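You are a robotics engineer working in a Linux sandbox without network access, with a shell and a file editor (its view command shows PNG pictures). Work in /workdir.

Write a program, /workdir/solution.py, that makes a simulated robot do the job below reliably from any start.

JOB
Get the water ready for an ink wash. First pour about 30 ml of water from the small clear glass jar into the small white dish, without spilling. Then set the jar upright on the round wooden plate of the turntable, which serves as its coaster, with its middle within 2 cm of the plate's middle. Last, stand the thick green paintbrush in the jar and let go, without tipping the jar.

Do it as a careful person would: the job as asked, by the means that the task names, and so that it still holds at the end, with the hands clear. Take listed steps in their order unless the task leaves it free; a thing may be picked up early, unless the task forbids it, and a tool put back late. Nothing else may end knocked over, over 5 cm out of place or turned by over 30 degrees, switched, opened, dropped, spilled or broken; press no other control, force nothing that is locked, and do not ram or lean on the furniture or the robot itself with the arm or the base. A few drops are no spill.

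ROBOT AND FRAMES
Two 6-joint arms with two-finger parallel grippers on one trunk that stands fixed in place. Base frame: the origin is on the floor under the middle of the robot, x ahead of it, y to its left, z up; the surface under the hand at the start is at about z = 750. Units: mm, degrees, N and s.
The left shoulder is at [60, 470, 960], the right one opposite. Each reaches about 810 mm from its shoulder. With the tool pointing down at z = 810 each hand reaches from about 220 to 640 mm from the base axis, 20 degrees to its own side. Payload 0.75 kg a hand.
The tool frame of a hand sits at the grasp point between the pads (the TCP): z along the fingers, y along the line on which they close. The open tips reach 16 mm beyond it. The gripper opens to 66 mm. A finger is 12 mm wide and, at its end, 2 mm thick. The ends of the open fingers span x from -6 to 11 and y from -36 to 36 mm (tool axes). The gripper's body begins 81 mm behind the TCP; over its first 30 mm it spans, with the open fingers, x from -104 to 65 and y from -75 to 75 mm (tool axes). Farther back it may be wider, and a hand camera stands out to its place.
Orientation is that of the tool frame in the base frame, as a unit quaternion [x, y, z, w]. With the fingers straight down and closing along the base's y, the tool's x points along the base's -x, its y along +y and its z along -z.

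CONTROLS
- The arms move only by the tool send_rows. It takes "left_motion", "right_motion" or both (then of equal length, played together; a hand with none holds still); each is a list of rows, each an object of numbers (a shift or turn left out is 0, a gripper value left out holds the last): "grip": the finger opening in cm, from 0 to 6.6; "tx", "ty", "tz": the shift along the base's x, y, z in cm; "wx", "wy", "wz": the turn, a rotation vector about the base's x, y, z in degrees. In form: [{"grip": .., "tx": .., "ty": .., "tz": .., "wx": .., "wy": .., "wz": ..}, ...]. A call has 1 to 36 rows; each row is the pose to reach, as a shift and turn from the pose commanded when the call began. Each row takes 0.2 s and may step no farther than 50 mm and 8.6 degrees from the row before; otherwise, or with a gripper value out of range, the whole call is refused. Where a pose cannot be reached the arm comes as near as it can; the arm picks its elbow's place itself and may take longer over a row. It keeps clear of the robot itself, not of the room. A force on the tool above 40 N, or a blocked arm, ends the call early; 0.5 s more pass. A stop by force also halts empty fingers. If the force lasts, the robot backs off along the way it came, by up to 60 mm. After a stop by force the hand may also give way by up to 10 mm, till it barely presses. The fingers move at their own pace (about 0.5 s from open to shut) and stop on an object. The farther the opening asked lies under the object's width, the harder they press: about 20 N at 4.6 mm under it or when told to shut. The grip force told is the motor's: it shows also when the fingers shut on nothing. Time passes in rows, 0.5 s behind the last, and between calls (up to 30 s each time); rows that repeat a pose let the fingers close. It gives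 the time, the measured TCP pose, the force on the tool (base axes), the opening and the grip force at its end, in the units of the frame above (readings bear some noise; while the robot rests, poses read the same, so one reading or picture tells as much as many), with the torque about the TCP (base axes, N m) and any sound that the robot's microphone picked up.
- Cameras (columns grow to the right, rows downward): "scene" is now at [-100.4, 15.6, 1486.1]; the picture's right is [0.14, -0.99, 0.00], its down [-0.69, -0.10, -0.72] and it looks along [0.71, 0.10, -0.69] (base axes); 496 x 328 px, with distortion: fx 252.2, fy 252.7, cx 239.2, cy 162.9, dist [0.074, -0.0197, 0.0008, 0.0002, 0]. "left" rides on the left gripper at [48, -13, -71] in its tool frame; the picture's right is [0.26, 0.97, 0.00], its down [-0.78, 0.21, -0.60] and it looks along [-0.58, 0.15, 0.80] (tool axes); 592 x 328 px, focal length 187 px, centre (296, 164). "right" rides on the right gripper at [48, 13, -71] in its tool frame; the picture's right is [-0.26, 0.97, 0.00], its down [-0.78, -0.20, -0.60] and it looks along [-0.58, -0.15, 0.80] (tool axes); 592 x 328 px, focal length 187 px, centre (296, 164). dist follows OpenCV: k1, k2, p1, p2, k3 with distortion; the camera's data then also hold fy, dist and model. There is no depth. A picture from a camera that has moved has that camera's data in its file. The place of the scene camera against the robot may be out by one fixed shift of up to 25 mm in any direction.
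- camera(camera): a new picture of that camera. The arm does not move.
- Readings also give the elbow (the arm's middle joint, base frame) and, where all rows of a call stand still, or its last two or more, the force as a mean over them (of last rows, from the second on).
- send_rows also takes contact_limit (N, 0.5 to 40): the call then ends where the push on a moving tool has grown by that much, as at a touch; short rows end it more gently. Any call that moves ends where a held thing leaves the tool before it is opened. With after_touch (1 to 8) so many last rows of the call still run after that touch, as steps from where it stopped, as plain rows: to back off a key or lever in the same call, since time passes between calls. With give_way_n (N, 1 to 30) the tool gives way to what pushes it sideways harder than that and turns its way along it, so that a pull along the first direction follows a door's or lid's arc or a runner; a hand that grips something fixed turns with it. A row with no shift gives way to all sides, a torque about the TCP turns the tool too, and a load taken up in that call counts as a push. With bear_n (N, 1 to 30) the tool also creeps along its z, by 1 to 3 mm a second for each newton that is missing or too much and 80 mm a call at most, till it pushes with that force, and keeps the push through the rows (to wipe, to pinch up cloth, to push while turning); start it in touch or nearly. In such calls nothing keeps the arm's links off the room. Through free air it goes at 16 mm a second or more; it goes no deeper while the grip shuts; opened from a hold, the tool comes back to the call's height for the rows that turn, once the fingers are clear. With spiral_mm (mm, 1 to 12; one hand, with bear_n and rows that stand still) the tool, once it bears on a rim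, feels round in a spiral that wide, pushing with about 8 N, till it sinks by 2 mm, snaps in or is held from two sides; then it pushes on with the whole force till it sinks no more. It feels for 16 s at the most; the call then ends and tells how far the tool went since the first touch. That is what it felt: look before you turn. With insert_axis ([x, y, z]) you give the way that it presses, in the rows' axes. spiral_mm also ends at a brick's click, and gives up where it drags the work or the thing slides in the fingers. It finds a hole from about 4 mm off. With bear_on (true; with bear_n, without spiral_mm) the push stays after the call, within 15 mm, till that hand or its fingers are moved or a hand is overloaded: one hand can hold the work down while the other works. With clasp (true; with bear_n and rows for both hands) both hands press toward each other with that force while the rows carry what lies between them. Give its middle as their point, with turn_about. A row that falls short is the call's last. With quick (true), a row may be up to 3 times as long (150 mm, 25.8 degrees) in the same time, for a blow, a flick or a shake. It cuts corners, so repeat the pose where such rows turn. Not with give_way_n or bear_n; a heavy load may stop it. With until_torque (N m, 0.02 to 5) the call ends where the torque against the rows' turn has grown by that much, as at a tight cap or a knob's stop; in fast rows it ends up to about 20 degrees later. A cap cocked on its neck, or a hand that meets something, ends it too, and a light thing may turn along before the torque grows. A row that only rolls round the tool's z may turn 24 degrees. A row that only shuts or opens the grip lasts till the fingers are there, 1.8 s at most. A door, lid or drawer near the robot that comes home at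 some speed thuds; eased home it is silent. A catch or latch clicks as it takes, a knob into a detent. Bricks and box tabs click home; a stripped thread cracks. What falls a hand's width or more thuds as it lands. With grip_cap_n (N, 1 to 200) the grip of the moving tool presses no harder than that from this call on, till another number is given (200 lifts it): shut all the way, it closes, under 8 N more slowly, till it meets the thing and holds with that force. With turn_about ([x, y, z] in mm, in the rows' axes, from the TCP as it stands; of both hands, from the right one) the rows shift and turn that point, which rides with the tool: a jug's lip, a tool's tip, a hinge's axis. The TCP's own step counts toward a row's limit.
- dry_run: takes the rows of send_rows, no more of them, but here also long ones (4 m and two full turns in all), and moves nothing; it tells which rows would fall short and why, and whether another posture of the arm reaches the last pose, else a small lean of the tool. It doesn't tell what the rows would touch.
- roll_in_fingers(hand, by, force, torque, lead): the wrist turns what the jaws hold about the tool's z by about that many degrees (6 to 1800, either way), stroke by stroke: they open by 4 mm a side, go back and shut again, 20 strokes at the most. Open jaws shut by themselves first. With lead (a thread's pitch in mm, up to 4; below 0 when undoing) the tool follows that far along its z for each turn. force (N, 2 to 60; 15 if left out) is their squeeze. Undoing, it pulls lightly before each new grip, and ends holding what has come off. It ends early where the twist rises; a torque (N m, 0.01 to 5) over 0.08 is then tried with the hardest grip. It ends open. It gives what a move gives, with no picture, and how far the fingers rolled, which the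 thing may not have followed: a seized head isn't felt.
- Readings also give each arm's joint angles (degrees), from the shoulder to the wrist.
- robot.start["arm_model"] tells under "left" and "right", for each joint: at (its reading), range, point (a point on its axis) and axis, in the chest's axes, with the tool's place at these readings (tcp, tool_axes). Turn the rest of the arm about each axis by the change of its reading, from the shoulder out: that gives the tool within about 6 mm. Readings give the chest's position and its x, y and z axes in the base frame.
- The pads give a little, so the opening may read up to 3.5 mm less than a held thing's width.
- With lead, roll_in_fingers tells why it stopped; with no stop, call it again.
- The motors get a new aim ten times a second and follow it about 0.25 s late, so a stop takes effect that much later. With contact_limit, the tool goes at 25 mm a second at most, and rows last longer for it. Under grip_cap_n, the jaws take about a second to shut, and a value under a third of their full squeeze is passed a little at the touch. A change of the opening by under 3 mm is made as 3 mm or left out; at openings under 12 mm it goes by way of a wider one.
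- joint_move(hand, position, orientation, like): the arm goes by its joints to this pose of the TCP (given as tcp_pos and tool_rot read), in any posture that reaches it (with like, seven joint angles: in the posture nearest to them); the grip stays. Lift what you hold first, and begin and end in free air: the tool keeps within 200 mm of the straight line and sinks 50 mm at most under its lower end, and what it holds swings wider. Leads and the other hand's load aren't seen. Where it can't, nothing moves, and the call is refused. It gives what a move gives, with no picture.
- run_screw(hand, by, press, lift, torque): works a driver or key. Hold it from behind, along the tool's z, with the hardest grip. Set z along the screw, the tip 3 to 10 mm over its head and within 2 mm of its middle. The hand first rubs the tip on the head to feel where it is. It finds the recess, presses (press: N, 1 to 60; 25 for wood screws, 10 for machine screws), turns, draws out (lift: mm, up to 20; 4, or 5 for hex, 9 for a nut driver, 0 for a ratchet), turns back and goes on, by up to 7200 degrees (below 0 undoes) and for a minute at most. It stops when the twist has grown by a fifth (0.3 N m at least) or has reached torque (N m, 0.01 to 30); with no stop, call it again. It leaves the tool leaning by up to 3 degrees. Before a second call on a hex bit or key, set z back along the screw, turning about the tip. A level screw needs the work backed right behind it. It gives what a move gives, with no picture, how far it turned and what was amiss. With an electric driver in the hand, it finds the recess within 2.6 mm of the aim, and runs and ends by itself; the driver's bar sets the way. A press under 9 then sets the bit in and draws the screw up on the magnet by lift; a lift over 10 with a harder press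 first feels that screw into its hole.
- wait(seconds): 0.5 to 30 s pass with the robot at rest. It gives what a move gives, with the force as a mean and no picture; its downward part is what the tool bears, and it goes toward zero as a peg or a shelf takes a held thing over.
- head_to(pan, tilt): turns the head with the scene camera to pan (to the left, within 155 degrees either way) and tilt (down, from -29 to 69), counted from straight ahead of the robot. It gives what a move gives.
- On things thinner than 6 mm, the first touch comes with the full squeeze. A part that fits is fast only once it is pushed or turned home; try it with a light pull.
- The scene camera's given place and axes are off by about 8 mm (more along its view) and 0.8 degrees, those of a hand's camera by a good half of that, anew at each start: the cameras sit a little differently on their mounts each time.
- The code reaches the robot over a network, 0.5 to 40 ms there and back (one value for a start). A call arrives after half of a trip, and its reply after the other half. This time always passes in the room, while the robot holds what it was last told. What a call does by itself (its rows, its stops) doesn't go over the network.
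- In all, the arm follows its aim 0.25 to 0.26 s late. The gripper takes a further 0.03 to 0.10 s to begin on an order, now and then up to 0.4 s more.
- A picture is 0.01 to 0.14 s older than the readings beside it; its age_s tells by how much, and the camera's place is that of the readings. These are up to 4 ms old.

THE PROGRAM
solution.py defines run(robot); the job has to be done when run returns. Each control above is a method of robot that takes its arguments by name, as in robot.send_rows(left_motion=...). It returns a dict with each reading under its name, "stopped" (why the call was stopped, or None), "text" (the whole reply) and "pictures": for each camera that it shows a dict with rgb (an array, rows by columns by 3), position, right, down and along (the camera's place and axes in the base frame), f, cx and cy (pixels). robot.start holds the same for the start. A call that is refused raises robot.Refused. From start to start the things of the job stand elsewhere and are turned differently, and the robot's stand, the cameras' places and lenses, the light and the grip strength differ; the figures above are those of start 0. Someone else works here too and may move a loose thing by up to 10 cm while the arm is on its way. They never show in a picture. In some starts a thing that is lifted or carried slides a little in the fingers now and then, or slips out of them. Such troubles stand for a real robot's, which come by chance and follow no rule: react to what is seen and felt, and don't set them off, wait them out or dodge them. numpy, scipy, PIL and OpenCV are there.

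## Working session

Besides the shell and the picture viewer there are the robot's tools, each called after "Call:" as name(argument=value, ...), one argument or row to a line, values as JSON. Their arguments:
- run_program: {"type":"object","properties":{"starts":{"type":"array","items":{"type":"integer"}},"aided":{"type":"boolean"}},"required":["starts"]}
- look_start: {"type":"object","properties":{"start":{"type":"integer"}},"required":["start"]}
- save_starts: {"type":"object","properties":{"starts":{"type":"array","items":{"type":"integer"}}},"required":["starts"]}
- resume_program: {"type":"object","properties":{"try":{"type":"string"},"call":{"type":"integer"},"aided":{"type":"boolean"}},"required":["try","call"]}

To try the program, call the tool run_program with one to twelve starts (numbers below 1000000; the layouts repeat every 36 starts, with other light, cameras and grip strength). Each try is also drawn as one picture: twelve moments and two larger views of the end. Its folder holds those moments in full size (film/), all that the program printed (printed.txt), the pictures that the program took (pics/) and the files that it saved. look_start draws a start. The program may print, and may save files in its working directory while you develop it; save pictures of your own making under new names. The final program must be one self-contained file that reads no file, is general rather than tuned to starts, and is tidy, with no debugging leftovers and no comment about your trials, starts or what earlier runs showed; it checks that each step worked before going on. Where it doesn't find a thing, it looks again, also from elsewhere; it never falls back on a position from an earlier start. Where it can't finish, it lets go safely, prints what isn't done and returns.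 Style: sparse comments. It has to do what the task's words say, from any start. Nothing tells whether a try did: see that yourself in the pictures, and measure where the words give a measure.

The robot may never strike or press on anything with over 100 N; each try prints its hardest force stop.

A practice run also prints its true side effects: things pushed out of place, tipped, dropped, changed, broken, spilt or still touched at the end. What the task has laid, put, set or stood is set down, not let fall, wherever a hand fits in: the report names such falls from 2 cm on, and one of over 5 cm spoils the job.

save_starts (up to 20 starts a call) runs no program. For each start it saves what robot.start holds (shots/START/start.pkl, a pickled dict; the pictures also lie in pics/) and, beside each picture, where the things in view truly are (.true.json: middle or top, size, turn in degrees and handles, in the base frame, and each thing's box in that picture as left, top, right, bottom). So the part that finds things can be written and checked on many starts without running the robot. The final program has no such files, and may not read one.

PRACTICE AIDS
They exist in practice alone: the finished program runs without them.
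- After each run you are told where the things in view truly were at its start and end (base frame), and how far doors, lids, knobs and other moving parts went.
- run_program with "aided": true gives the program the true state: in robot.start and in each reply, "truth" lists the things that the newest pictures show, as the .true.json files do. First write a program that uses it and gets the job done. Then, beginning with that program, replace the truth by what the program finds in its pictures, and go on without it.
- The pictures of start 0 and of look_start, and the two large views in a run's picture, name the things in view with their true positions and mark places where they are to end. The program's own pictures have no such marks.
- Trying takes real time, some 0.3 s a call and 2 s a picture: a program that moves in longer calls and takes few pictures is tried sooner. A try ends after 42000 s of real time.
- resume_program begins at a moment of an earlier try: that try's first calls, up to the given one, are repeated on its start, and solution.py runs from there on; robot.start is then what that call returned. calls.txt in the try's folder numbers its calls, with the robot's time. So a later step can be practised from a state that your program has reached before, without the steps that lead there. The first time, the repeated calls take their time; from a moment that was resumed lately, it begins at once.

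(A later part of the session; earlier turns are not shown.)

```bash
cd /workdir && wc -l p/*.py && cat p/e_job.py
```

```text
  204 p/a_arm.py
  105 p/b_view.py
  149 p/c_ring.py
   64 p/d_brush.py
  680 p/e_job.py
  226 p/old_d_jar.py
   22 p/x_data1.py
    8 p/x_data2.py
    7 p/x_pass.py
    8 p/x_pour.py
    6 p/x_resume.py
   15 p/x_run.py
   48 p/z_spy.py
 1542 total


PLATE_TOP = TABLE + PLATE.height
# Points on the jar's outside, from the middle of its rim, with z along its axis.
JAR_SKIN = np.concatenate([circles(-depth * UP, UP, 31 if depth < 12 else 35, 24) for depth in np.linspace(0, 87, 30)])
MOUTH, ML_PER_MM = 28.3, 3.57
WANTED, ENOUGH = 30, 25
# A short, brisk dip keeps the water from running down the glass. It has to pass the level that is to remain.
DIP, OVERSHOOT = (0.3, 0.45, 0.6, 0.72, 0.83, 0.92, 1, 1, 0.4), 4.9
AHEAD, GAP = -16, 5
# The jar travels so low that, should it slip, it comes to stand while its rim is still between the fingers.
LOW, OVER = 11, 16
PINCH_LEAN, PINCH_FLARE, PINCH_DEPTH = 25, 15, 18
BRUSH_GRIP, BRUSH_SLANT = 125, 9
POURING, PLACING, STANDING = "pouring the water", "setting the jar on the plate", "standing the brush in the jar"


class Lost(Exception):
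    """A thing is no longer where it was seen or held."""


def lattice(*ranges):
    """All sums of multiples of these vectors, each given with its greatest multiple."""
    counts = np.meshgrid(*(np.arange(-most, most + 1) for _, most in ranges))
    return sum(count.reshape(-1, 1) * step for count, (step, _) in zip(counts, ranges))


def square(step, most):
    return lattice(*((step * axis, most) for axis in np.eye(3)[:2]))


def cube(step, most):
    return lattice(*((step * axis, most) for axis in np.eye(3)))


def apart(a, b):
    return norm(flat(a - b))


def solve(matrix, values):
    return np.linalg.lstsq(matrix, values, rcond=None)[0]


def brim_tilt(depth):
    """The tilt at which water that stands `depth` below the jar's rim comes to its lip."""
    return np.degrees(np.arctan2(depth, MOUTH))


# How the jar sits in a hand: the middle of its rim and its axis in tool axes, the fingers' opening, how well it showed.
Hold = namedtuple("Hold", "arm rim axis width seen")


class Job:
    def __init__(self, robot):
        readings = dict(robot.start)
        self.robot = robot
        self.left, self.right = Arm(robot, "left", readings), Arm(robot, "right", readings)
        self.done = set()
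        self.places = {}
        self.hold = None
        self.brush_rest = None
        self.brush_lifted = False
        self.first_depth = None
        self.tip_axis = None
        self.dips = 0

    # Looking

    def park(self, arm):
        p, spot = arm.pose()[0], vec(300, 400 * arm.side, 1060)
        if p[2] < 960:
            arm.move(vec(*p[:2], 970))
        arm.move(spot, leaning(arm.outward(spot), 15), 66)

    def ground(self, point):
        return PLATE_TOP if PLATE in self.places and apart(point, self.places[PLATE]) < PLATE.radius else TABLE

    def see(self, view, kind, near=None, within=None, least=0.62):
        """The best sight of the thing, or None. A fainter one will do where the thing is expected."""
        def merit(sight):
            return sight.seen + 0.12 * (near is not None and apart(sight.centre, near) < 30)

        sights = kind.find(view, near, within)
        if kind is JAR:
            # The edges of the dish can pass for the jar's rim.
            dish = self.see(view, DISH, least=0.88)
            sights += kind.find(view, near, within, PLATE_TOP)
            sights = [s for s in sights if not dish or view.beside(s.centre, dish.centre) > 32]
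        sight = max((s for s in sights if merit(s) > least), key=merit, default=None)
        say('see', kind.name, view.arm.name, sight and (sight.centre, swing(UP, sight.normal)[:2], round(sight.seen, 2))) #dbg
        return sight

    def note(self, arm, kind, sight):
        self.places[kind] = arm.level(sight, (self.ground(sight.centre) if kind is JAR else TABLE) + kind.height)
        return self.places[kind]

    def search(self, arm, kind, distance=200):
        """Look where the thing was, then all over the work area, and confirm it from close by."""
        sweep = [vec(x, y * arm.side, 800) for x, y in
                 ((430, 230), (530, 90), (370, 60), (470, -80), (570, 280), (330, 330), (640, 120), (470, 420))]
        last = [self.places[kind]] if kind in self.places else []
        for (far, yaw), spot in product(((300, 0), (240, -30)), last + sweep):
            arm.move(*arm.viewpoint(spot, far, yaw=yaw * arm.side), 66)
            view = View(arm)
            for other in (JAR, DISH, PLATE):
                glimpse = other is not kind and other not in self.places and self.see(view, other)
                if glimpse:
                    self.places[other] = glimpse.centre
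            sight = self.see(view, kind, self.places.get(kind))
            if sight:
                arm.move(*arm.viewpoint(sight.centre, distance))
                view = View(arm)
                sight = self.see(view, kind, sight.centre, 130, 0.7)
            if sight:
                self.note(arm, kind, sight)
                return view, sight
        raise Failed(f"the {kind.name} is not to be seen")

    # Moving with care

    def go(self, arm, p, R, **options):
        """Move with a load. A stop is tried once more, unless the fingers are empty."""
        for _ in range(2):
            if arm.settle(p, R, **options) and arm.width() > 1.5:
                return
            if arm.width() < 1.5:
                break
        raise Lost

    def touch_down(self, arm, p, R, give):
        """Lower the tool to p and on, till the soft arm stays `give` mm behind its command, or more well above p."""
        if arm.reaches(*arm.pose()):
            self.go(arm, p + 11 * UP, R, within=2.5, step=6, spin=2)
        behind = 0
        while behind < give + max(0, arm.pose()[0][2] - p[2] - 9):
            aim = arm.pose()[0] + 4 * arm.downward()
            if aim[2] < p[2] - 25:
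                raise Lost
            if not arm.move(aim, step=2):
                break
            behind = max(0, behind + min(4, arm.pose()[0][2] - aim[2]) - 0.5)
        say('down', arm.pose()[0] - p, behind) #dbg

    def release(self, arm, opening=28):
        self.hold = self.brush_rest = None
        arm.move(grip=opening, hold=2)
        p, R = arm.pose()
        for _ in range(3):
            if arm.move(p - 70 * R[:, 2], step=10):
                break

    # The jar

    def pinch_pose(self, arm, rim):
        """The jar is wider than the hand, so its wall is pinched, along the slope from neck to shoulder."""
        out = arm.outward(rim)
        wall, flare = rim - JAR.radius * arm.side * np.cross(UP, out), turn(-arm.side * PINCH_FLARE * out)
        # More lean gives the reach for a far plate, but shows the rim more nearly edge on.
        least = PINCH_LEAN + np.interp(apart(self.places[PLATE], arm.shoulder), (705, 735), (0, 5))
        for lean in np.arange(least, 56, 2):
            R = flare @ leaning(out, lean)
            tips = wall + PINCH_DEPTH * flare @ (out * sin(lean) / cos(lean) / 2 - UP)
            p = tips - R @ vec(3.5, 0, 16)
            if arm.reaches(p, R) and arm.reaches(p - 100 * R[:, 2], R):
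                return p, R
        raise Failed("the jar is out of reach")

    def approach_jar(self, arm):
        """Bring the fingers to just above the jar. Gives the water's depths below the rim, as gauged on the way."""
        rim, depths = self.places[JAR], []
        for back in (100, 70, 45):
            for _ in range(4):
                p, R = self.pinch_pose(arm, rim)
                arm.move(p - back * R[:, 2], R, 28, step=20)
                view = View(arm)
                sight = self.see(view, JAR, rim, 120)
                if not sight:
                    break
                water = JAR.gauge(view, sight)
                say('water', water.depth, water.wet, swing(sight.normal, water.normal)) #dbg
                if water.wet > 0.5:
                    sight = water
                    depths.append(water.depth)
                before, rim = rim, self.note(arm, JAR, sight)
                if norm(rim - before) < back / 4:
                    break
            else:
                raise Lost
            if not sight and back < 100:
                raise Lost
        return depths

    def take_jar(self, arm):
        rim = self.places[JAR]
        for most in (16, 13, 8):
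            p, R = self.pinch_pose(arm, rim)
            arm.move(p, R, step=8)
            sight = JAR.follow(View(arm), rim, UP, cube(1.1, 6), tilt=4)
            rim = sight.centre
            miss = self.pinch_pose(arm, rim)[0] - arm.pose()[0]
            say('in', sight.seen, miss, swing(UP, sight.normal), arm.lift[2], arm.offsets) #dbg
            if sight.seen < 0.45 or norm(miss) > most:
                raise Lost
            if abs(miss @ R[:, 1]) < 4 and norm(flat(miss)) < 5 and -2 < miss[2] < 4.5:
                break
        p, R = arm.pose()
        self.hold = Hold(arm, (rim - p) @ R, UP @ R, 0, 1)
        arm.move(grip=0, hold=4)
        self.watch_jar()
        lifted = arm.pose()[0] + (LOW + 1) * UP
        self.go(arm, lifted, None, within=4, step=5)
        if self.ground(rim) == TABLE and apart(rim, self.roomy(rim)) > 4:
            self.go(arm, lifted + self.roomy(rim) - rim, None, within=4, step=8)
        self.watch_jar()
        self.check_grip(-1)

    def rim(self):
        p, R = self.hold.arm.pose()
        return p + R @ self.hold.rim

    def tilt(self):
        return norm(swing(UP, self.hold.arm.pose()[1] @ self.hold.axis))

    def watch_jar(self):
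        """Measure anew how the jar sits in the fingers."""
        arm = self.hold.arm
        if arm.width() < 1.5:
            raise Lost
        view, (p, R) = View(arm), arm.pose()
        rim, axis, inward = self.rim(), R @ self.hold.axis, R[:, 1]
        out = np.cross(inward, axis)
        sight = JAR.fit(view, rim, axis, axis, pinched=True)
        if sight.seen < 0.85 * self.hold.seen or abs(arm.width() - self.hold.width) > 0.25:
            turns = lattice((4 * inward, 4), (3.5 * out, 4)) + 7 * arm.side * arm.outward(rim)
            shifts = lattice((1.7 * axis, 8), (2.2 * out, 3), (1.5 * inward, 1)) - 8 * axis
            slid = JAR.follow(view, rim, axis, shifts, p, turns, tilt=8, pinched=True)
            sight = slid if slid.seen > sight.seen + 0.05 else sight
        seen = sight.seen
        water = sight #dbg
        if sight.normal[2] > cos(36):
            water = JAR.gauge(view, sight, np.arange(33, 52, 0.5), lattice((2 * inward, 3), (2 * out, 3)), True)
            sight = water if water.wet > 0.45 else sight
        elif (sight.centre - rim) @ R[:, 2] < 3:
            # Without the water's edge the rim tells the axis poorly, so that is kept unless the jar has slid.
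            sight = JAR.fit(view, sight.centre, axis, axis, tilt=0.02, pinched=True)
        say('held', seen, (sight.centre - p) @ R, 'axis', sight.normal @ R * 57.3, 'tilt', norm(swing(UP, sight.normal)), 'w', arm.width(), 'wet', water.wet, water.depth, 'true', [SPY.truth.get('water jar', {}).get(k) for k in ('centre', 'tilt')]) #dbg
        self.hold = self.hold._replace(width=arm.width())
        if seen < 0.2:
            raise Lost
        self.hold = Hold(arm, (sight.centre - p) @ R, sight.normal @ R, arm.width(), seen)
        return view

    def check_grip(self, most):
        """The jar has to be taken anew once its rim has slid to `most` mm beyond the TCP."""
        if abs(self.hold.arm.width() - self.hold.width) > 0.15:
            self.watch_jar()
        if self.hold.rim[2] > most:
            say('slid too far') #dbg
            raise Lost

    def jar_pose(self, point, out, tilt=0.0, lip=False):
        """Tool pose that has the middle of the rim, or the lip, at this point; and the jar's skin then."""
        arm, rim, axis = self.hold[:3]
        jar = turn(-arm.side * tilt * out) @ axes(UP, out)
        R = jar @ axes(axis, np.cross(vec(0, 1, 0), axis)).T
        centre = point - lip * JAR.radius * arm.side * jar[:, 1]
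        return centre - R @ rim, R, centre + JAR_SKIN @ jar.T

    def upright_pose(self, spot, height):
        return self.jar_pose(vec(*spot[:2], height), self.hold.arm.outward(spot))[:2]

    def rise_needed(self, skin, margin):
        """How far the jar has to go up to clear table, dish and plate."""
        ground = np.full(len(skin), TABLE)
        for kind in (DISH, PLATE):
            over = np.linalg.norm((skin - self.places[kind])[:, :2], axis=1) < kind.radius + margin
            ground[over] = np.maximum(ground[over], TABLE + kind.height + 1)
        return np.max(ground - skin[:, 2])

    def roomy(self, spot):
        """The nearest spot on the table at which the jar has room beside dish and plate."""
        for kind in (DISH, PLATE):
            away = flat(spot - self.places[kind])
            spot = spot + unit(away) * max(0, kind.radius + 54 - norm(away))
        return spot

    def carry(self, goal, most):
        """Take the jar upright to above the goal, round what is in the way and no higher than need be."""
        arm, start = self.hold.arm, self.rim()
        spots = np.linspace(start, goal, int(apart(start, goal) / 70) + 2)[1:-1]
        if self.ground(start) == self.ground(goal) == PLATE_TOP:
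            spots = []
        for spot in [*map(self.roomy, spots), goal]:
            rim = self.rim()
            if apart(rim, spot) < 8:
                continue
            if apart(rim, start) > 8:
                self.watch_jar()
                self.check_grip(most)
            floor = min(self.ground(rim), self.ground(spot)) + JAR.height
            height = max(self.rise_needed(flat(place) + JAR_SKIN, 8) for place in np.linspace(rim, spot, 20))
            room, step = (OVER, 22) if height > floor + 2 else (LOW, 14)
            height += room
            if not arm.reaches(*self.upright_pose(spot, height), 598):
                raise Lost
            if height > rim[2] + 8:
                self.go(arm, *self.upright_pose(rim, height), within=6, step=step, spin=3)
            self.go(arm, *self.upright_pose(spot, height), within=6, step=step, spin=3)
            say('leg', spot, height - floor, self.rim() - flat(spot) - height * UP) #dbg

    def set_down(self, goal):
        arm = self.hold.arm
        self.touch_down(arm, *self.upright_pose(goal, self.ground(goal) + JAR.height), 4.5)
        self.places[JAR] = self.rim()
        say('put', [SPY.truth.get('water jar', {}).get(k) for k in ('centre', 'tilt')]) #dbg
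        self.release(arm)

    def put_aside(self):
        """Set the jar down about where it is, but not on the plate's edge."""
        goal = self.rim()
        if apart(goal, self.places[PLATE]) > 85:
            goal = self.roomy(goal)
        self.carry(goal, np.inf)
        self.set_down(goal)

    def landing(self):
        """The spot on the plate that is as near its middle as the hand reaches."""
        arm, plate = self.hold.arm, self.places[PLATE]
< truncated lines 344-389 >
...unt from the jar, whose water stands `depth` below its rim."""
        arm, dish = self.left, self.places[DISH]
        brim, peak = brim_tilt(depth), brim_tilt(depth + amount / ML_PER_MM) + OVERSHOOT
        self.choose_tip_axis()
        self.carry(dish - 105 * np.cross(UP, self.tip_axis), 1)
        view, sight = self.watch_dish(24, 0.4)
        line = sight.centre - view.eye
        self.places[DISH] = view.eye + line * (dish[2] - view.eye[2]) / line[2]
        self.check_grip(1)
        try:
            arm.follow(self.tilting(0, 28))
            self.watch_dish(10, 0.2)
            self.check_grip(1)
            arm.follow(self.tilting(28, brim - 10))
            self.watch_jar()
            self.check_grip(1)
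            SPY.truth and say('  tilt', self.tilt(), SPY.truth['water jar']['tilt'], 'jar-dish error', self.rim() - 43 * arm.pose()[1] @ self.hold.axis - self.places[DISH] + 12.5 * UP - (vec(*SPY.truth['water jar']['centre']) - SPY.truth['mixing dish']['centre']), self.tip_axis * 10) #dbg
            self.go(arm, *self.pour_pose(brim - 6, AHEAD, GAP), step=4, spin=1.5)
            self.check_grip(1)
            say('ready', self.tilt(), SPY.truth.get('water jar', {}).get('tilt'), 'brim', brim, 'peak', peak, 'depth', depth, 'amount', amount) #dbg
            self.dips += 1
            tilts = [brim - 2] + [brim + part * (peak - brim) for part in DIP] + [brim - 4]
            if arm.follow([self.pour_pose(tilt, AHEAD, GAP) for tilt in tilts] + self.tilting(brim - 10, 35)):
                self.watch_jar()
        finally:
            if arm.width() > 1.5:
                arm.follow(self.tilting(min(self.tilt(), brim - 10), 0))

    def gauge_dish(self):
        """How much water the dish holds, or None if no water's edge shows in it."""
        for distance in (200, 170, 230):
            water = DISH.gauge(*self.search(self.left, DISH, distance))
            if not self.dips:
                return 0
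            say('GAUGE', water.wet, water.depth, DISH.volume(water.depth)) #dbg
            if water.wet > 0.75 and 4 < water.depth < 21:
                return DISH.volume(water.depth)
        return None

    def pour(self):
        arm = self.left
        self.park(self.right)
        if PLATE not in self.places or not self.dips:
            self.search(arm, PLATE, 300)
        while True:
            poured = self.gauge_dish()
            if poured is not None and poured >= ENOUGH:
                break
            if self.dips > 3:
                raise Failed("too little water has gone into the dish")
            self.search(arm, JAR)
            depths = self.approach_jar(arm)
            if not depths:
                raise Lost
            depth = np.median(depths)
            if not self.dips:
                self.first_depth = depth
            if poured is None:
                poured = (depth - self.first_depth) * ML_PER_MM
                if poured >= ENOUGH:
                    break
            self.take_jar(arm)
            self.dip(depth, WANTED - poured)
            water = DISH.gauge(*self.watch_dish(16, 0)); say('EARLY', water.seen, water.wet, water.depth, DISH.volume(water.depth)) #dbg
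            self.put_on_plate()
        print(f"The dish holds about {poured:.0f} ml.")

    # The jar on the plate

    def jar_offset(self):
        """How far the jar stands from the plate's middle, as one picture shows them both."""
        arm = self.right
        for distance in (300, 340, 320):
            arm.move(*arm.viewpoint(self.places[PLATE] + 30 * UP, distance), 66)
            view = View(arm)
            plate, jar = self.see(view, PLATE, self.places[PLATE], 120), self.see(view, JAR, self.places[PLATE], 120)
            if plate and jar:
                offset = flat(turn(swing(plate.normal, UP)) @ (jar.centre - plate.centre))
                self.note(arm, PLATE, plate)
                say('offset', offset, SPY.truth and vec(*SPY.truth['water jar']['centre']) - SPY.truth['turntable plate']['centre']) #dbg
                return offset
        raise Lost

    def place_jar(self):
        """The right hand centres the jar where the left one has fallen short."""
        for _ in range(5):
            arm = self.right
            self.park(self.left)
            self.search(arm, JAR)
            if self.ground(self.places[JAR]) == TABLE:
                if apart(self.places[JAR], arm.shoulder) > 640:
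                    self.park(arm)
                    arm = self.left
                self.search(arm, PLATE, 300)
                self.search(arm, JAR)
            elif norm(self.jar_offset()) < 11:
                return
            self.approach_jar(arm)
            self.take_jar(arm)
            self.put_on_plate()
        raise Failed("the jar is off the plate's middle")

    # The brush

    def see_brush(self, near, within):
        """The lying brush, or None. One that shows through the jar may be standing in it, and does not count."""
        view, jar = View(self.right), self.places[JAR] - 35 * UP
        brush = lying_brush(view, flat(near) + (self.ground(near) + 7) * UP, within)
        say('brush', brush and (brush.tip + 95 * brush.along, brush.along * 57.3), SPY.truth.get('ink brush', {}).get('centre')) #dbg
        if brush and min(view.beside(brush.tip + place * brush.along, jar) for place in (FERRULE_END, 190)) > 45:
            return brush
        return None

    def search_brush(self):
        arm, plate = self.right, self.places[PLATE]
        for x, y in ((0, -150), (-100, -150), (80, -180), (0, -270), (-110, -270), (-150, 0), (-60, 160), (110, -20)):
            spot = vec(plate[0] + x, plate[1] + y, TABLE)
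            arm.move(*arm.viewpoint(spot, 330), 66)
            brush = self.see_brush(spot, 280)
            if brush:
                return brush
        raise Failed("the brush is not to be seen")

    def approach_brush(self):
        arm, brush = self.right, self.search_brush()
        for height in (140, 85):
            for _ in range(3):
                before = brush.tip + BRUSH_GRIP * brush.along
                arm.move(before + height * UP - (30 + 0.3 * height) * brush.along, axes(-UP, -brush.along), 44)
                seen = self.see_brush(before, 200)
                brush = seen or brush
                if norm(brush.tip + BRUSH_GRIP * brush.along - before) < 20:
                    break
        return brush

    def pinch_brush(self, brush, place):
        """Shut the fingers on the lying brush, `place` mm from its tip."""
        arm, grip, across = self.right, brush.tip + place * brush.along, np.cross(UP, brush.along)
        # The hand leans away from the plate, with the fingertips down at the table.
        R = axes(sin(6) * across * np.sign(across @ (self.places[PLATE] - grip)) - cos(6) * UP, -brush.along)
        p = flat(grip) + (self.ground(grip) + 1.5) * UP - R @ vec(3.5, 0, 16.5)
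        arm.move(vec(*p[:2], arm.pose()[0][2]), R, 27)
        for _ in range(3):
            arm.settle(p - 24 * R[:, 2], R, step=15)
            seen = brush_near(View(arm), brush, across)
            if not seen:
                raise Lost
            miss = (seen.tip + seen.along * ((grip - seen.tip) @ seen.along) - grip) @ across
            say('aside', miss, seen.along * 57.3, arm.pose()[0] + 24 * R[:, 2] - p) #dbg
            if abs(miss) > 15:
                raise Lost
            grip, p = grip + miss * across, p + miss * across
            if abs(miss) < 3:
                break
        self.touch_down(arm, p, R, 3)
        self.brush_rest = p, R
        if not arm.move(grip=0, hold=4):
            arm.move(grip=0, hold=4)

    def take_brush(self):
        def room(place):
            return apart(brush.tip + place * brush.along, plate) - PLATE.radius

        arm, plate, brush = self.right, self.places[PLATE], self.approach_brush()
        if -15 < room(BRUSH_GRIP) < 28:
            # With no room for a finger beside the plate, the brush is first drawn away by one end.
            self.pinch_brush(brush, max((42, 172), key=room))
            p, R = self.brush_rest
            self.brush_rest = p + 45 * unit(flat(brush.tip + BRUSH_GRIP * brush.along - plate)), R
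            self.lay_brush_back()
            self.release(arm)
            brush = self.approach_brush()
        self.pinch_brush(brush, BRUSH_GRIP)
        self.go(arm, arm.pose()[0] + 30 * UP, None, within=8, step=8)
        say('width', arm.width()) #dbg
        if not 4 < arm.width() < 14:
            raise Lost

    def brush_pose(self, tip, out):
        """Tool pose that holds the brush nearly upright, its top leaning toward `out`, with its tip there."""
        R = axes(out * cos(BRUSH_SLANT) - UP * sin(BRUSH_SLANT), -UP)
        return tip - R @ vec(3.5 + BRUSH_GRIP, 0, 10), R

    def lay_brush_back(self):
        arm, (p, R) = self.right, self.brush_rest
        if arm.pose()[0][2] > p[2] + 60:
            self.go(arm, vec(*arm.pose()[0][:2], self.places[JAR][2] + BRUSH_GRIP + 45), None, within=10, step=16)
            self.go(arm, vec(*p[:2], arm.pose()[0][2]), None, within=10, step=16)
            self.go(arm, p + 130 * UP, R, within=10, step=16, spin=5)
        self.touch_down(arm, p, R, 3)

    def watch_mouth(self, least):
        """The left hand's pictures of the jar's mouth from several sides, each with the middle of the mouth."""
        eye, jar = self.left, self.places[JAR]
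        for yaw, distance, lean in ((15, 240, 40), (-30, 240, 40), (-5, 215, 35), (-40, 220, 40), (25, 220, 35)):
            eye.move(*eye.viewpoint(jar + 30 * UP, distance, lean, yaw), 66)
            view = View(eye)
            sights = [s for s in JAR.find(view, jar, 70, PLATE_TOP)
                      if s.seen > least and apart(s.centre, jar) < 55 and abs(s.centre[2] - jar[2]) < 16]
            say('mouth', [(s.centre - jar, round(s.seen, 2)) for s in sights]) #dbg
            if sights:
                yield view, max(sights, key=lambda s: s.seen).centre

    def hanging_brush(self, along):
        """The held brush, with its tip counted from the middle of the mouth, from two lines of sight."""
        normals, offsets, heights = [], [], []
        for view, mouth in self.watch_mouth(0.55):
            brush = brush_near(view, Brush(mouth + 25 * along, along), unit(np.cross(along, mouth - view.eye)))
            if not brush:
                continue
            ferrule = brush.tip + FERRULE_END * brush.along
            sight_line = unit(ferrule - view.eye)
            normals.append(unit(np.cross(sight_line, brush.along)))
            heights.append(np.cross(sight_line, normals[-1]))
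            offsets.append((normals[-1] @ (ferrule - mouth), heights[-1] @ (ferrule - mouth)))
            say('  line', brush.tip - mouth, swing(along, brush.along)) #dbg
            if norm(np.cross(normals[0], normals[-1])) > sin(20):
                ferrule = solve(np.r_[normals, 0.3 * np.array(heights)], np.ravel(offsets * vec(1, 0.3), "F"))
                along = unit(solve(np.r_[normals, 0.1 * np.eye(3)], np.r_[np.zeros(len(normals)), along]))
                return Brush(ferrule - FERRULE_END * along, along)
        self.done.discard(PLACING)
        raise Lost

    def brush_in_jar(self):
        stands = any(brush_stands(view, mouth) for view, mouth in self.watch_mouth(0.4))
        say('end', stands, [SPY.truth.get('ink brush', {}).get(k) for k in ('centre', 'tilt', 'foot_top_z')]) #dbg
        self.park(self.left)
        return stands

    def place_brush(self):
        if self.brush_lifted and self.brush_in_jar():
            return
        arm, jar = self.right, self.places[JAR]
        # Turned aside from the forearm's line, where the wrist would lock.
        out = turn(35 * UP) @ arm.outward(jar)
        along = UP * cos(BRUSH_SLANT) + out * sin(BRUSH_SLANT)
        self.take_brush()
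        self.brush_lifted = True
        p, R = arm.pose()
        if R[:, 0] @ out > 0:
            # Taken the other way round, it is first turned back above the jar's height.
            self.go(arm, vec(*p[:2], jar[2] + 40), None, within=10, step=16)
            self.go(arm, arm.pose()[0], leaning(arm.outward(p), 0), within=10)
        self.go(arm, *self.brush_pose(vec(*arm.pose()[0][:2], jar[2] + 35), out), within=10, step=16, spin=5)
        self.go(arm, *self.brush_pose(jar + 35 * along, out), within=4, step=16, spin=4)
        for _ in range(4):
            brush = self.hanging_brush(along)
            miss = 15 * brush.along - brush.tip
            say('hang', brush.tip, brush.along * 57.3, 'miss', miss, [SPY.truth.get('ink brush', {}).get(k) for k in ('centre', 'tilt', 'foot_top_z')], SPY.truth.get('water jar', {}).get('centre'), jar) #dbg
            if brush.along[2] < cos(25):
                raise Lost
            above = arm.pose()[0] + miss
            self.go(arm, above, None, within=3, step=8)
            if norm(miss) < 14:
                break
        else:
            raise Lost
        self.go(arm, above - (15 + JAR.height - 5) * brush.along, None, within=8, step=8)
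        View(self.left); say('low', [SPY.truth.get('ink brush', {}).get(k) for k in ('centre', 'tilt', 'foot_top_z')]) #dbg
        self.release(arm, 40)
        self.park(arm)
        if not self.brush_in_jar():
            raise Lost

    # When something has slipped or was moved

    def free_hands(self):
        """Set down what is still held, and take both hands up."""
        if self.hold:
            if self.hold.arm.width() > 1.5:
                self.put_aside()
            else:
                self.places[JAR] = self.rim()
                self.release(self.hold.arm)
        if self.brush_rest:
            self.park(self.left)
            if self.right.width() > 1.5:
                self.lay_brush_back()
            self.release(self.right)
        for arm in (self.left, self.right):
            p = arm.pose()[0]
            if p[2] < 930:
                arm.move(vec(*p[:2], 940), step=15)

    def attempt(self, work, tries):
        for _ in range(tries):
            try:
                self.free_hands()
                return work()
            except (Lost, self.robot.Refused):
                say('RECOVER', _tb.format_exc().split('\n')[-4:-2], [f.name for f in _tb.extract_tb(__import__('sys').exc_info()[2])]); print('recover', SPY.n, [f.name for f in _tb.extract_tb(__import__('sys').exc_info()[2])][2:]) #dbg
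                continue
        raise Failed("things kept slipping or moving")

    def work(self):
        for name, step in ((POURING, self.pour), (PLACING, self.place_jar), (STANDING, self.place_brush)):
            if name not in self.done:
                step()
                self.done.add(name)
        if norm(self.jar_offset()) > 20:
            self.done.discard(PLACING)
            raise Failed("the jar has been pushed off the plate's middle")
        self.park(self.right)

    def withdraw(self):
        self.park(self.right)
        self.park(self.left)
```

```bash
cd /workdir && cat p/a_arm.py p/x_run.py && cat mk.sh final.py ed.py
```

```text
"""Pour water from the jar into the dish, set the jar on the turntable, stand the brush in it.

Lengths are in mm, angles in degrees, volumes in ml.
"""
from collections import namedtuple
from itertools import product

import cv2
import numpy as np
from scipy.optimize import least_squares
from scipy.spatial.transform import Rotation

UP = np.array([0.0, 0.0, 1.0])
TABLE = 750.0


class Failed(Exception):
    pass


def vec(*values):
    return np.array(values, float)


def norm(v):
    return float(np.linalg.norm(v))


def unit(v):
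    return np.asarray(v, float) / norm(v)


def flat(v):
    return vec(v[0], v[1], 0)


def sin(angle):
    return np.sin(np.radians(angle))


def cos(angle):
    return np.cos(np.radians(angle))


def turn(rotvec):
    return Rotation.from_rotvec(np.radians(rotvec)).as_matrix()


def rotvec(matrix):
    return np.degrees(Rotation.from_matrix(matrix).as_rotvec())


def swing(a, b):
    """Rotation vector of the shortest turn from direction a to direction b."""
    axis = np.cross(a, b)
    return axis / (norm(axis) + 1e-12) * np.degrees(np.arctan2(norm(axis), a @ b))


def axes(z, x):
    z = unit(z)
    x = unit(x - z * (x @ z))
    return np.stack([x, np.cross(z, x), z], 1)


def leaning(out, lean):
    """Tool axes for fingers that point down and, by `lean`, toward `out`."""
    return axes(out * sin(lean) - UP * cos(lean), -out)


class Arm:
    JOINTS = [0, 1, 3, 4, 5, 6]
    # How far friction holds each joint behind its command.
    LAG = vec(0.15, 1.25, 0.6, 0.25, 0.25, 0.25)

    def __init__(self, robot, name, readings):
        self.robot, self.name, self.readings = robot, name, readings
        self.side = 1 if name == "left" else -1
        model, chest = robot.start["arm_model"][name], vec(*robot.start["chest position"])
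        self.zero, self.limits, points, spins = (
            np.array(model[key], float)[self.JOINTS] for key in ("at", "range", "point", "axis"))
        self.points = points + chest
        self.spins = spins / np.linalg.norm(spins, axis=1)[:, None]
        self.tool = model["tcp"] + chest, turn(rotvec(np.transpose(model["tool_axes"])))
        self.shoulder = chest + vec(60, 470 * self.side, 0)
        self.heading = np.zeros(6)
        self.mounts = []
        # What the camera has shown of the readings' errors: in each joint, and in height besides.
        self.offsets, self.doubt, self.lift = np.zeros(6), np.diag(vec(0, 1, 1, 3, 2, 2) ** 2), np.zeros(3)

    def read(self, key):
        return np.array(self.readings[f"{self.name}_{key}"], float)

    def joints(self):
        return self.read("joint angles")[self.JOINTS] + self.offsets

    def pose(self):
        (p0, R0, _, _), (p, R, _, _) = self.forward(self.joints() - self.offsets), self.forward(self.joints())
        tool = Rotation.from_quat(self.read("tool_rot")).as_matrix()
        return self.read("tcp_pos") + p - p0 + self.lift, R @ R0.T @ tool

    def level(self, sight, top):
        """Learn from this sight of a level circle at height `top`. Gives its centre."""
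        before, (_, _, points, spins) = self.pose(), self.forward(self.joints())
        effect = np.c_[spins[:, :2], np.radians(np.cross(spins, sight.centre - points)[:, 2])].T
        miss = np.r_[swing(sight.normal, UP)[:2], top - (sight.centre - self.lift)[2]]
        gain = self.doubt @ effect.T @ np.linalg.inv(effect @ self.doubt @ effect.T + np.diag(vec(0.7, 0.7, 4) ** 2))
        self.offsets = self.offsets + gain @ miss
        self.doubt = self.doubt - gain @ effect @ self.doubt + np.diag(vec(0, 0.05, 0.05, 0.1, 0.1, 0.1) ** 2)
        p, R = self.pose()
        centre = p + R @ before[1].T @ (sight.centre - before[0])
        self.lift = self.lift + UP * (top - centre[2])
        return vec(*centre[:2], top)

    def width(self):
        return float(self.read("gripper_width"))

    def forward(self, joints):
        R, t, points, spins = np.eye(3), np.zeros(3), [], []
        for point, spin, step in zip(self.points, self.spins, turn(self.spins * (joints - self.zero)[:, None])):
            points.append(R @ point + t)
            spins.append(R @ spin)
            R, t = R @ step, t + R @ (point - step @ point)
        return R @ self.tool[0] + t, R @ self.tool[1], np.array(points), np.array(spins)

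    def inverse(self, p, R, joints=None):
        joints, p = self.joints() if joints is None else joints, p - self.lift
        for _ in range(80):
            at, S, points, spins = self.forward(joints)
            miss = np.r_[p - at, 200 * np.radians(rotvec(R @ S.T))]
            if norm(miss) < 0.05:
                break
            J = np.r_[np.cross(spins, at - points).T, 200 * spins.T]
            step = np.degrees(J.T @ np.linalg.solve(J @ J.T + 25 * np.eye(6), miss))
            joints = np.clip(joints + step * min(1, 15 / np.abs(step).max()), *self.limits.T)
        return joints

    def reaches(self, p, R, stretch=568):
        return norm(p - 200 * R[:, 2] - self.shoulder) < stretch

    def downward(self):
        """Straight down or, at full stretch, the way that the shoulder alone swings the hand."""
        p, R = self.pose()
        _, _, points, spins = self.forward(self.joints())
        way = np.cross(spins[1], p - self.lift - 200 * R[:, 2] - points[1])
        return -UP if self.reaches(p, R) else -way / way[2]

    def follow(self, poses, grip=None):
        """Play the poses, one a row, with each joint led by its lag. True if nothing stopped it."""
        joints = rest = self.inverse(*self.pose())
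        p0, R0 = self.forward(joints - self.offsets + self.heading * self.LAG)[:2]
        rows = [np.zeros(6)]
        for p, R in poses:
            joints = self.inverse(p, R, joints)
            moves = np.abs(joints - rest) > 0.08
            self.heading = np.where(moves, np.sign(joints - rest), self.heading)
            rest = np.where(moves, joints, rest)
            p, R = self.forward(joints - self.offsets + self.heading * self.LAG)[:2]
            row = np.r_[p - p0, rotvec(R @ R0.T)]
            size = max(norm(row[:3] - rows[-1][:3]) / 48, norm(rotvec(turn(row[3:]) @ turn(-rows[-1][3:]))) / 8.3)
            rows += list(np.linspace(rows[-1], row, int(size) + 2)[1:])
        motion = [dict(zip(("tx", "ty", "tz", "wx", "wy", "wz"), map(float, row / vec(10, 10, 10, 1, 1, 1))))
                  for row in rows[1:]]
        if grip is not None:
            motion[0]["grip"] = grip / 10
        reply = self.robot.send_rows(**{f"{self.name}_motion": motion})
        self.readings.update(reply)
        if reply["stopped"]:
            self.heading = np.zeros(6)
        return not reply["stopped"]

    def move(self, p=None, R=None, grip=None, step=35, spin=6, hold=0):
        """Go along a straight line, by `step` mm and `spin` degrees a row, and stay for `hold` rows."""
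        p0, R0 = self.pose()
        p, R = p0 if p is None else p, R0 if R is None else R
        twist = rotvec(R @ R0.T)
        count = int(max(norm(p - p0) / step, norm(twist) / spin)) + 1
        parts = np.r_[np.arange(1, count + 1) / count, np.ones(hold)]
        poses = [(p0 + part * (p - p0), turn(part * twist) @ R0) for part in parts]
        return all(self.follow(poses[i:i + 24], grip) for i in range(0, len(poses), 24))

    def settle(self, p, R, within=2.0, **options):
        """Move, and make up for what the soft joints have missed. At full stretch that would only make them hunt."""
        for _ in range(3):
            if not self.move(p, R, **options):
                return False
            if norm(self.pose()[0] - p) < within or not self.reaches(*self.pose()):
                break
        return True

    def outward(self, point):
        return unit(flat(point - self.shoulder))

    def viewpoint(self, point, distance, lean=15, yaw=0):
        """A pose that shows the point in the part of the picture which the fingers leave free."""
        for lean in range(lean, 76, 5):
            R = turn(yaw * UP) @ leaning(self.outward(point), lean)
            p = point - R @ (vec(48, -13 * self.side, -71) + distance * unit([-0.22, 0.05 * self.side, 1]))
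            if self.reaches(p, R):
                break
        return p, R

    def picture(self):
        return self.robot.camera(camera=self.name)["pictures"][self.name]["rgb"]



def run(robot):
    job = Job(robot)
    try:
        job.attempt(job.work, 24)
    except Failed as trouble:
        print(f"Stopped: {trouble}.")
        try:
            job.attempt(job.withdraw, 3)
        except Failed:
            print("A hand could not set its load down.")
    for name in (POURING, PLACING, STANDING):
        if name not in job.done:
            print(f"Not done: {name}.")
#!/bin/sh
cd /workdir; cat p/a_arm.py p/b_view.py p/c_ring.py p/d_brush.py p/e_job.py p/${1:-x_run}.py p/z_spy.py > solution.py; python3 -m py_compile solution.py
import re,ast,builtins
parts=[''.join(l for l in open(f'p/{n}.py') if not l.rstrip().endswith('#dbg')).strip('\n') for n in 'a_arm b_view c_ring d_brush e_job x_run'.split()]
s='\n\n\n'.join(parts)+'\n'
s=re.sub(r'\n{4,}','\n\n\n',s)
open('solution.py','w').write(s)
t=ast.parse(s)
defs={n.name for n in ast.walk(t) if isinstance(n,(ast.FunctionDef,ast.ClassDef))}|{n.id for n in ast.walk(t) if isinstance(n,ast.Name) and isinstance(n.ctx,ast.Store)}|{a.arg for a in ast.walk(t) if isinstance(a,ast.arg)}|{(a.asname or a.name) for n in ast.walk(t) if isinstance(n,(ast.Import,ast.ImportFrom)) for a in n.names}|{n.name for n in ast.walk(t) if isinstance(n,ast.ExceptHandler)}
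used={n.id for n in ast.walk(t) if isinstance(n,ast.Name) and isinstance(n.ctx,ast.Load)}
attrs={n.attr for n in ast.walk(t) if isinstance(n,ast.Attribute) and isinstance(n.ctx,ast.Load)}
print('undefined',used-defs-set(dir(builtins)))
print('unused',defs-used-attrs)
print('unused attrs',{n.attr for n in ast.walk(t) if isinstance(n,ast.Attribute) and isinstance(n.ctx,ast.Store)}-attrs)
print(s.count('\n'),'lines')
for i,l in enumerate(s.split('\n'),1):
    if len(l)>120: print(i,len(l),l)
class F:
    def __init__(s,p): s.p=p; s.s=open(p).read()
    def rep(s,a,b,n=1):
        assert s.s.count(a)==n,(a,s.s.count(a)); s.s=s.s.replace(a,b)
    def between(s,a,b,new):
        i=s.s.index(a); j=s.s.index(b,i); s.s=s.s[:i]+new+s.s[j:]
    def save(s): open(s.p,'w').write(s.s)
```

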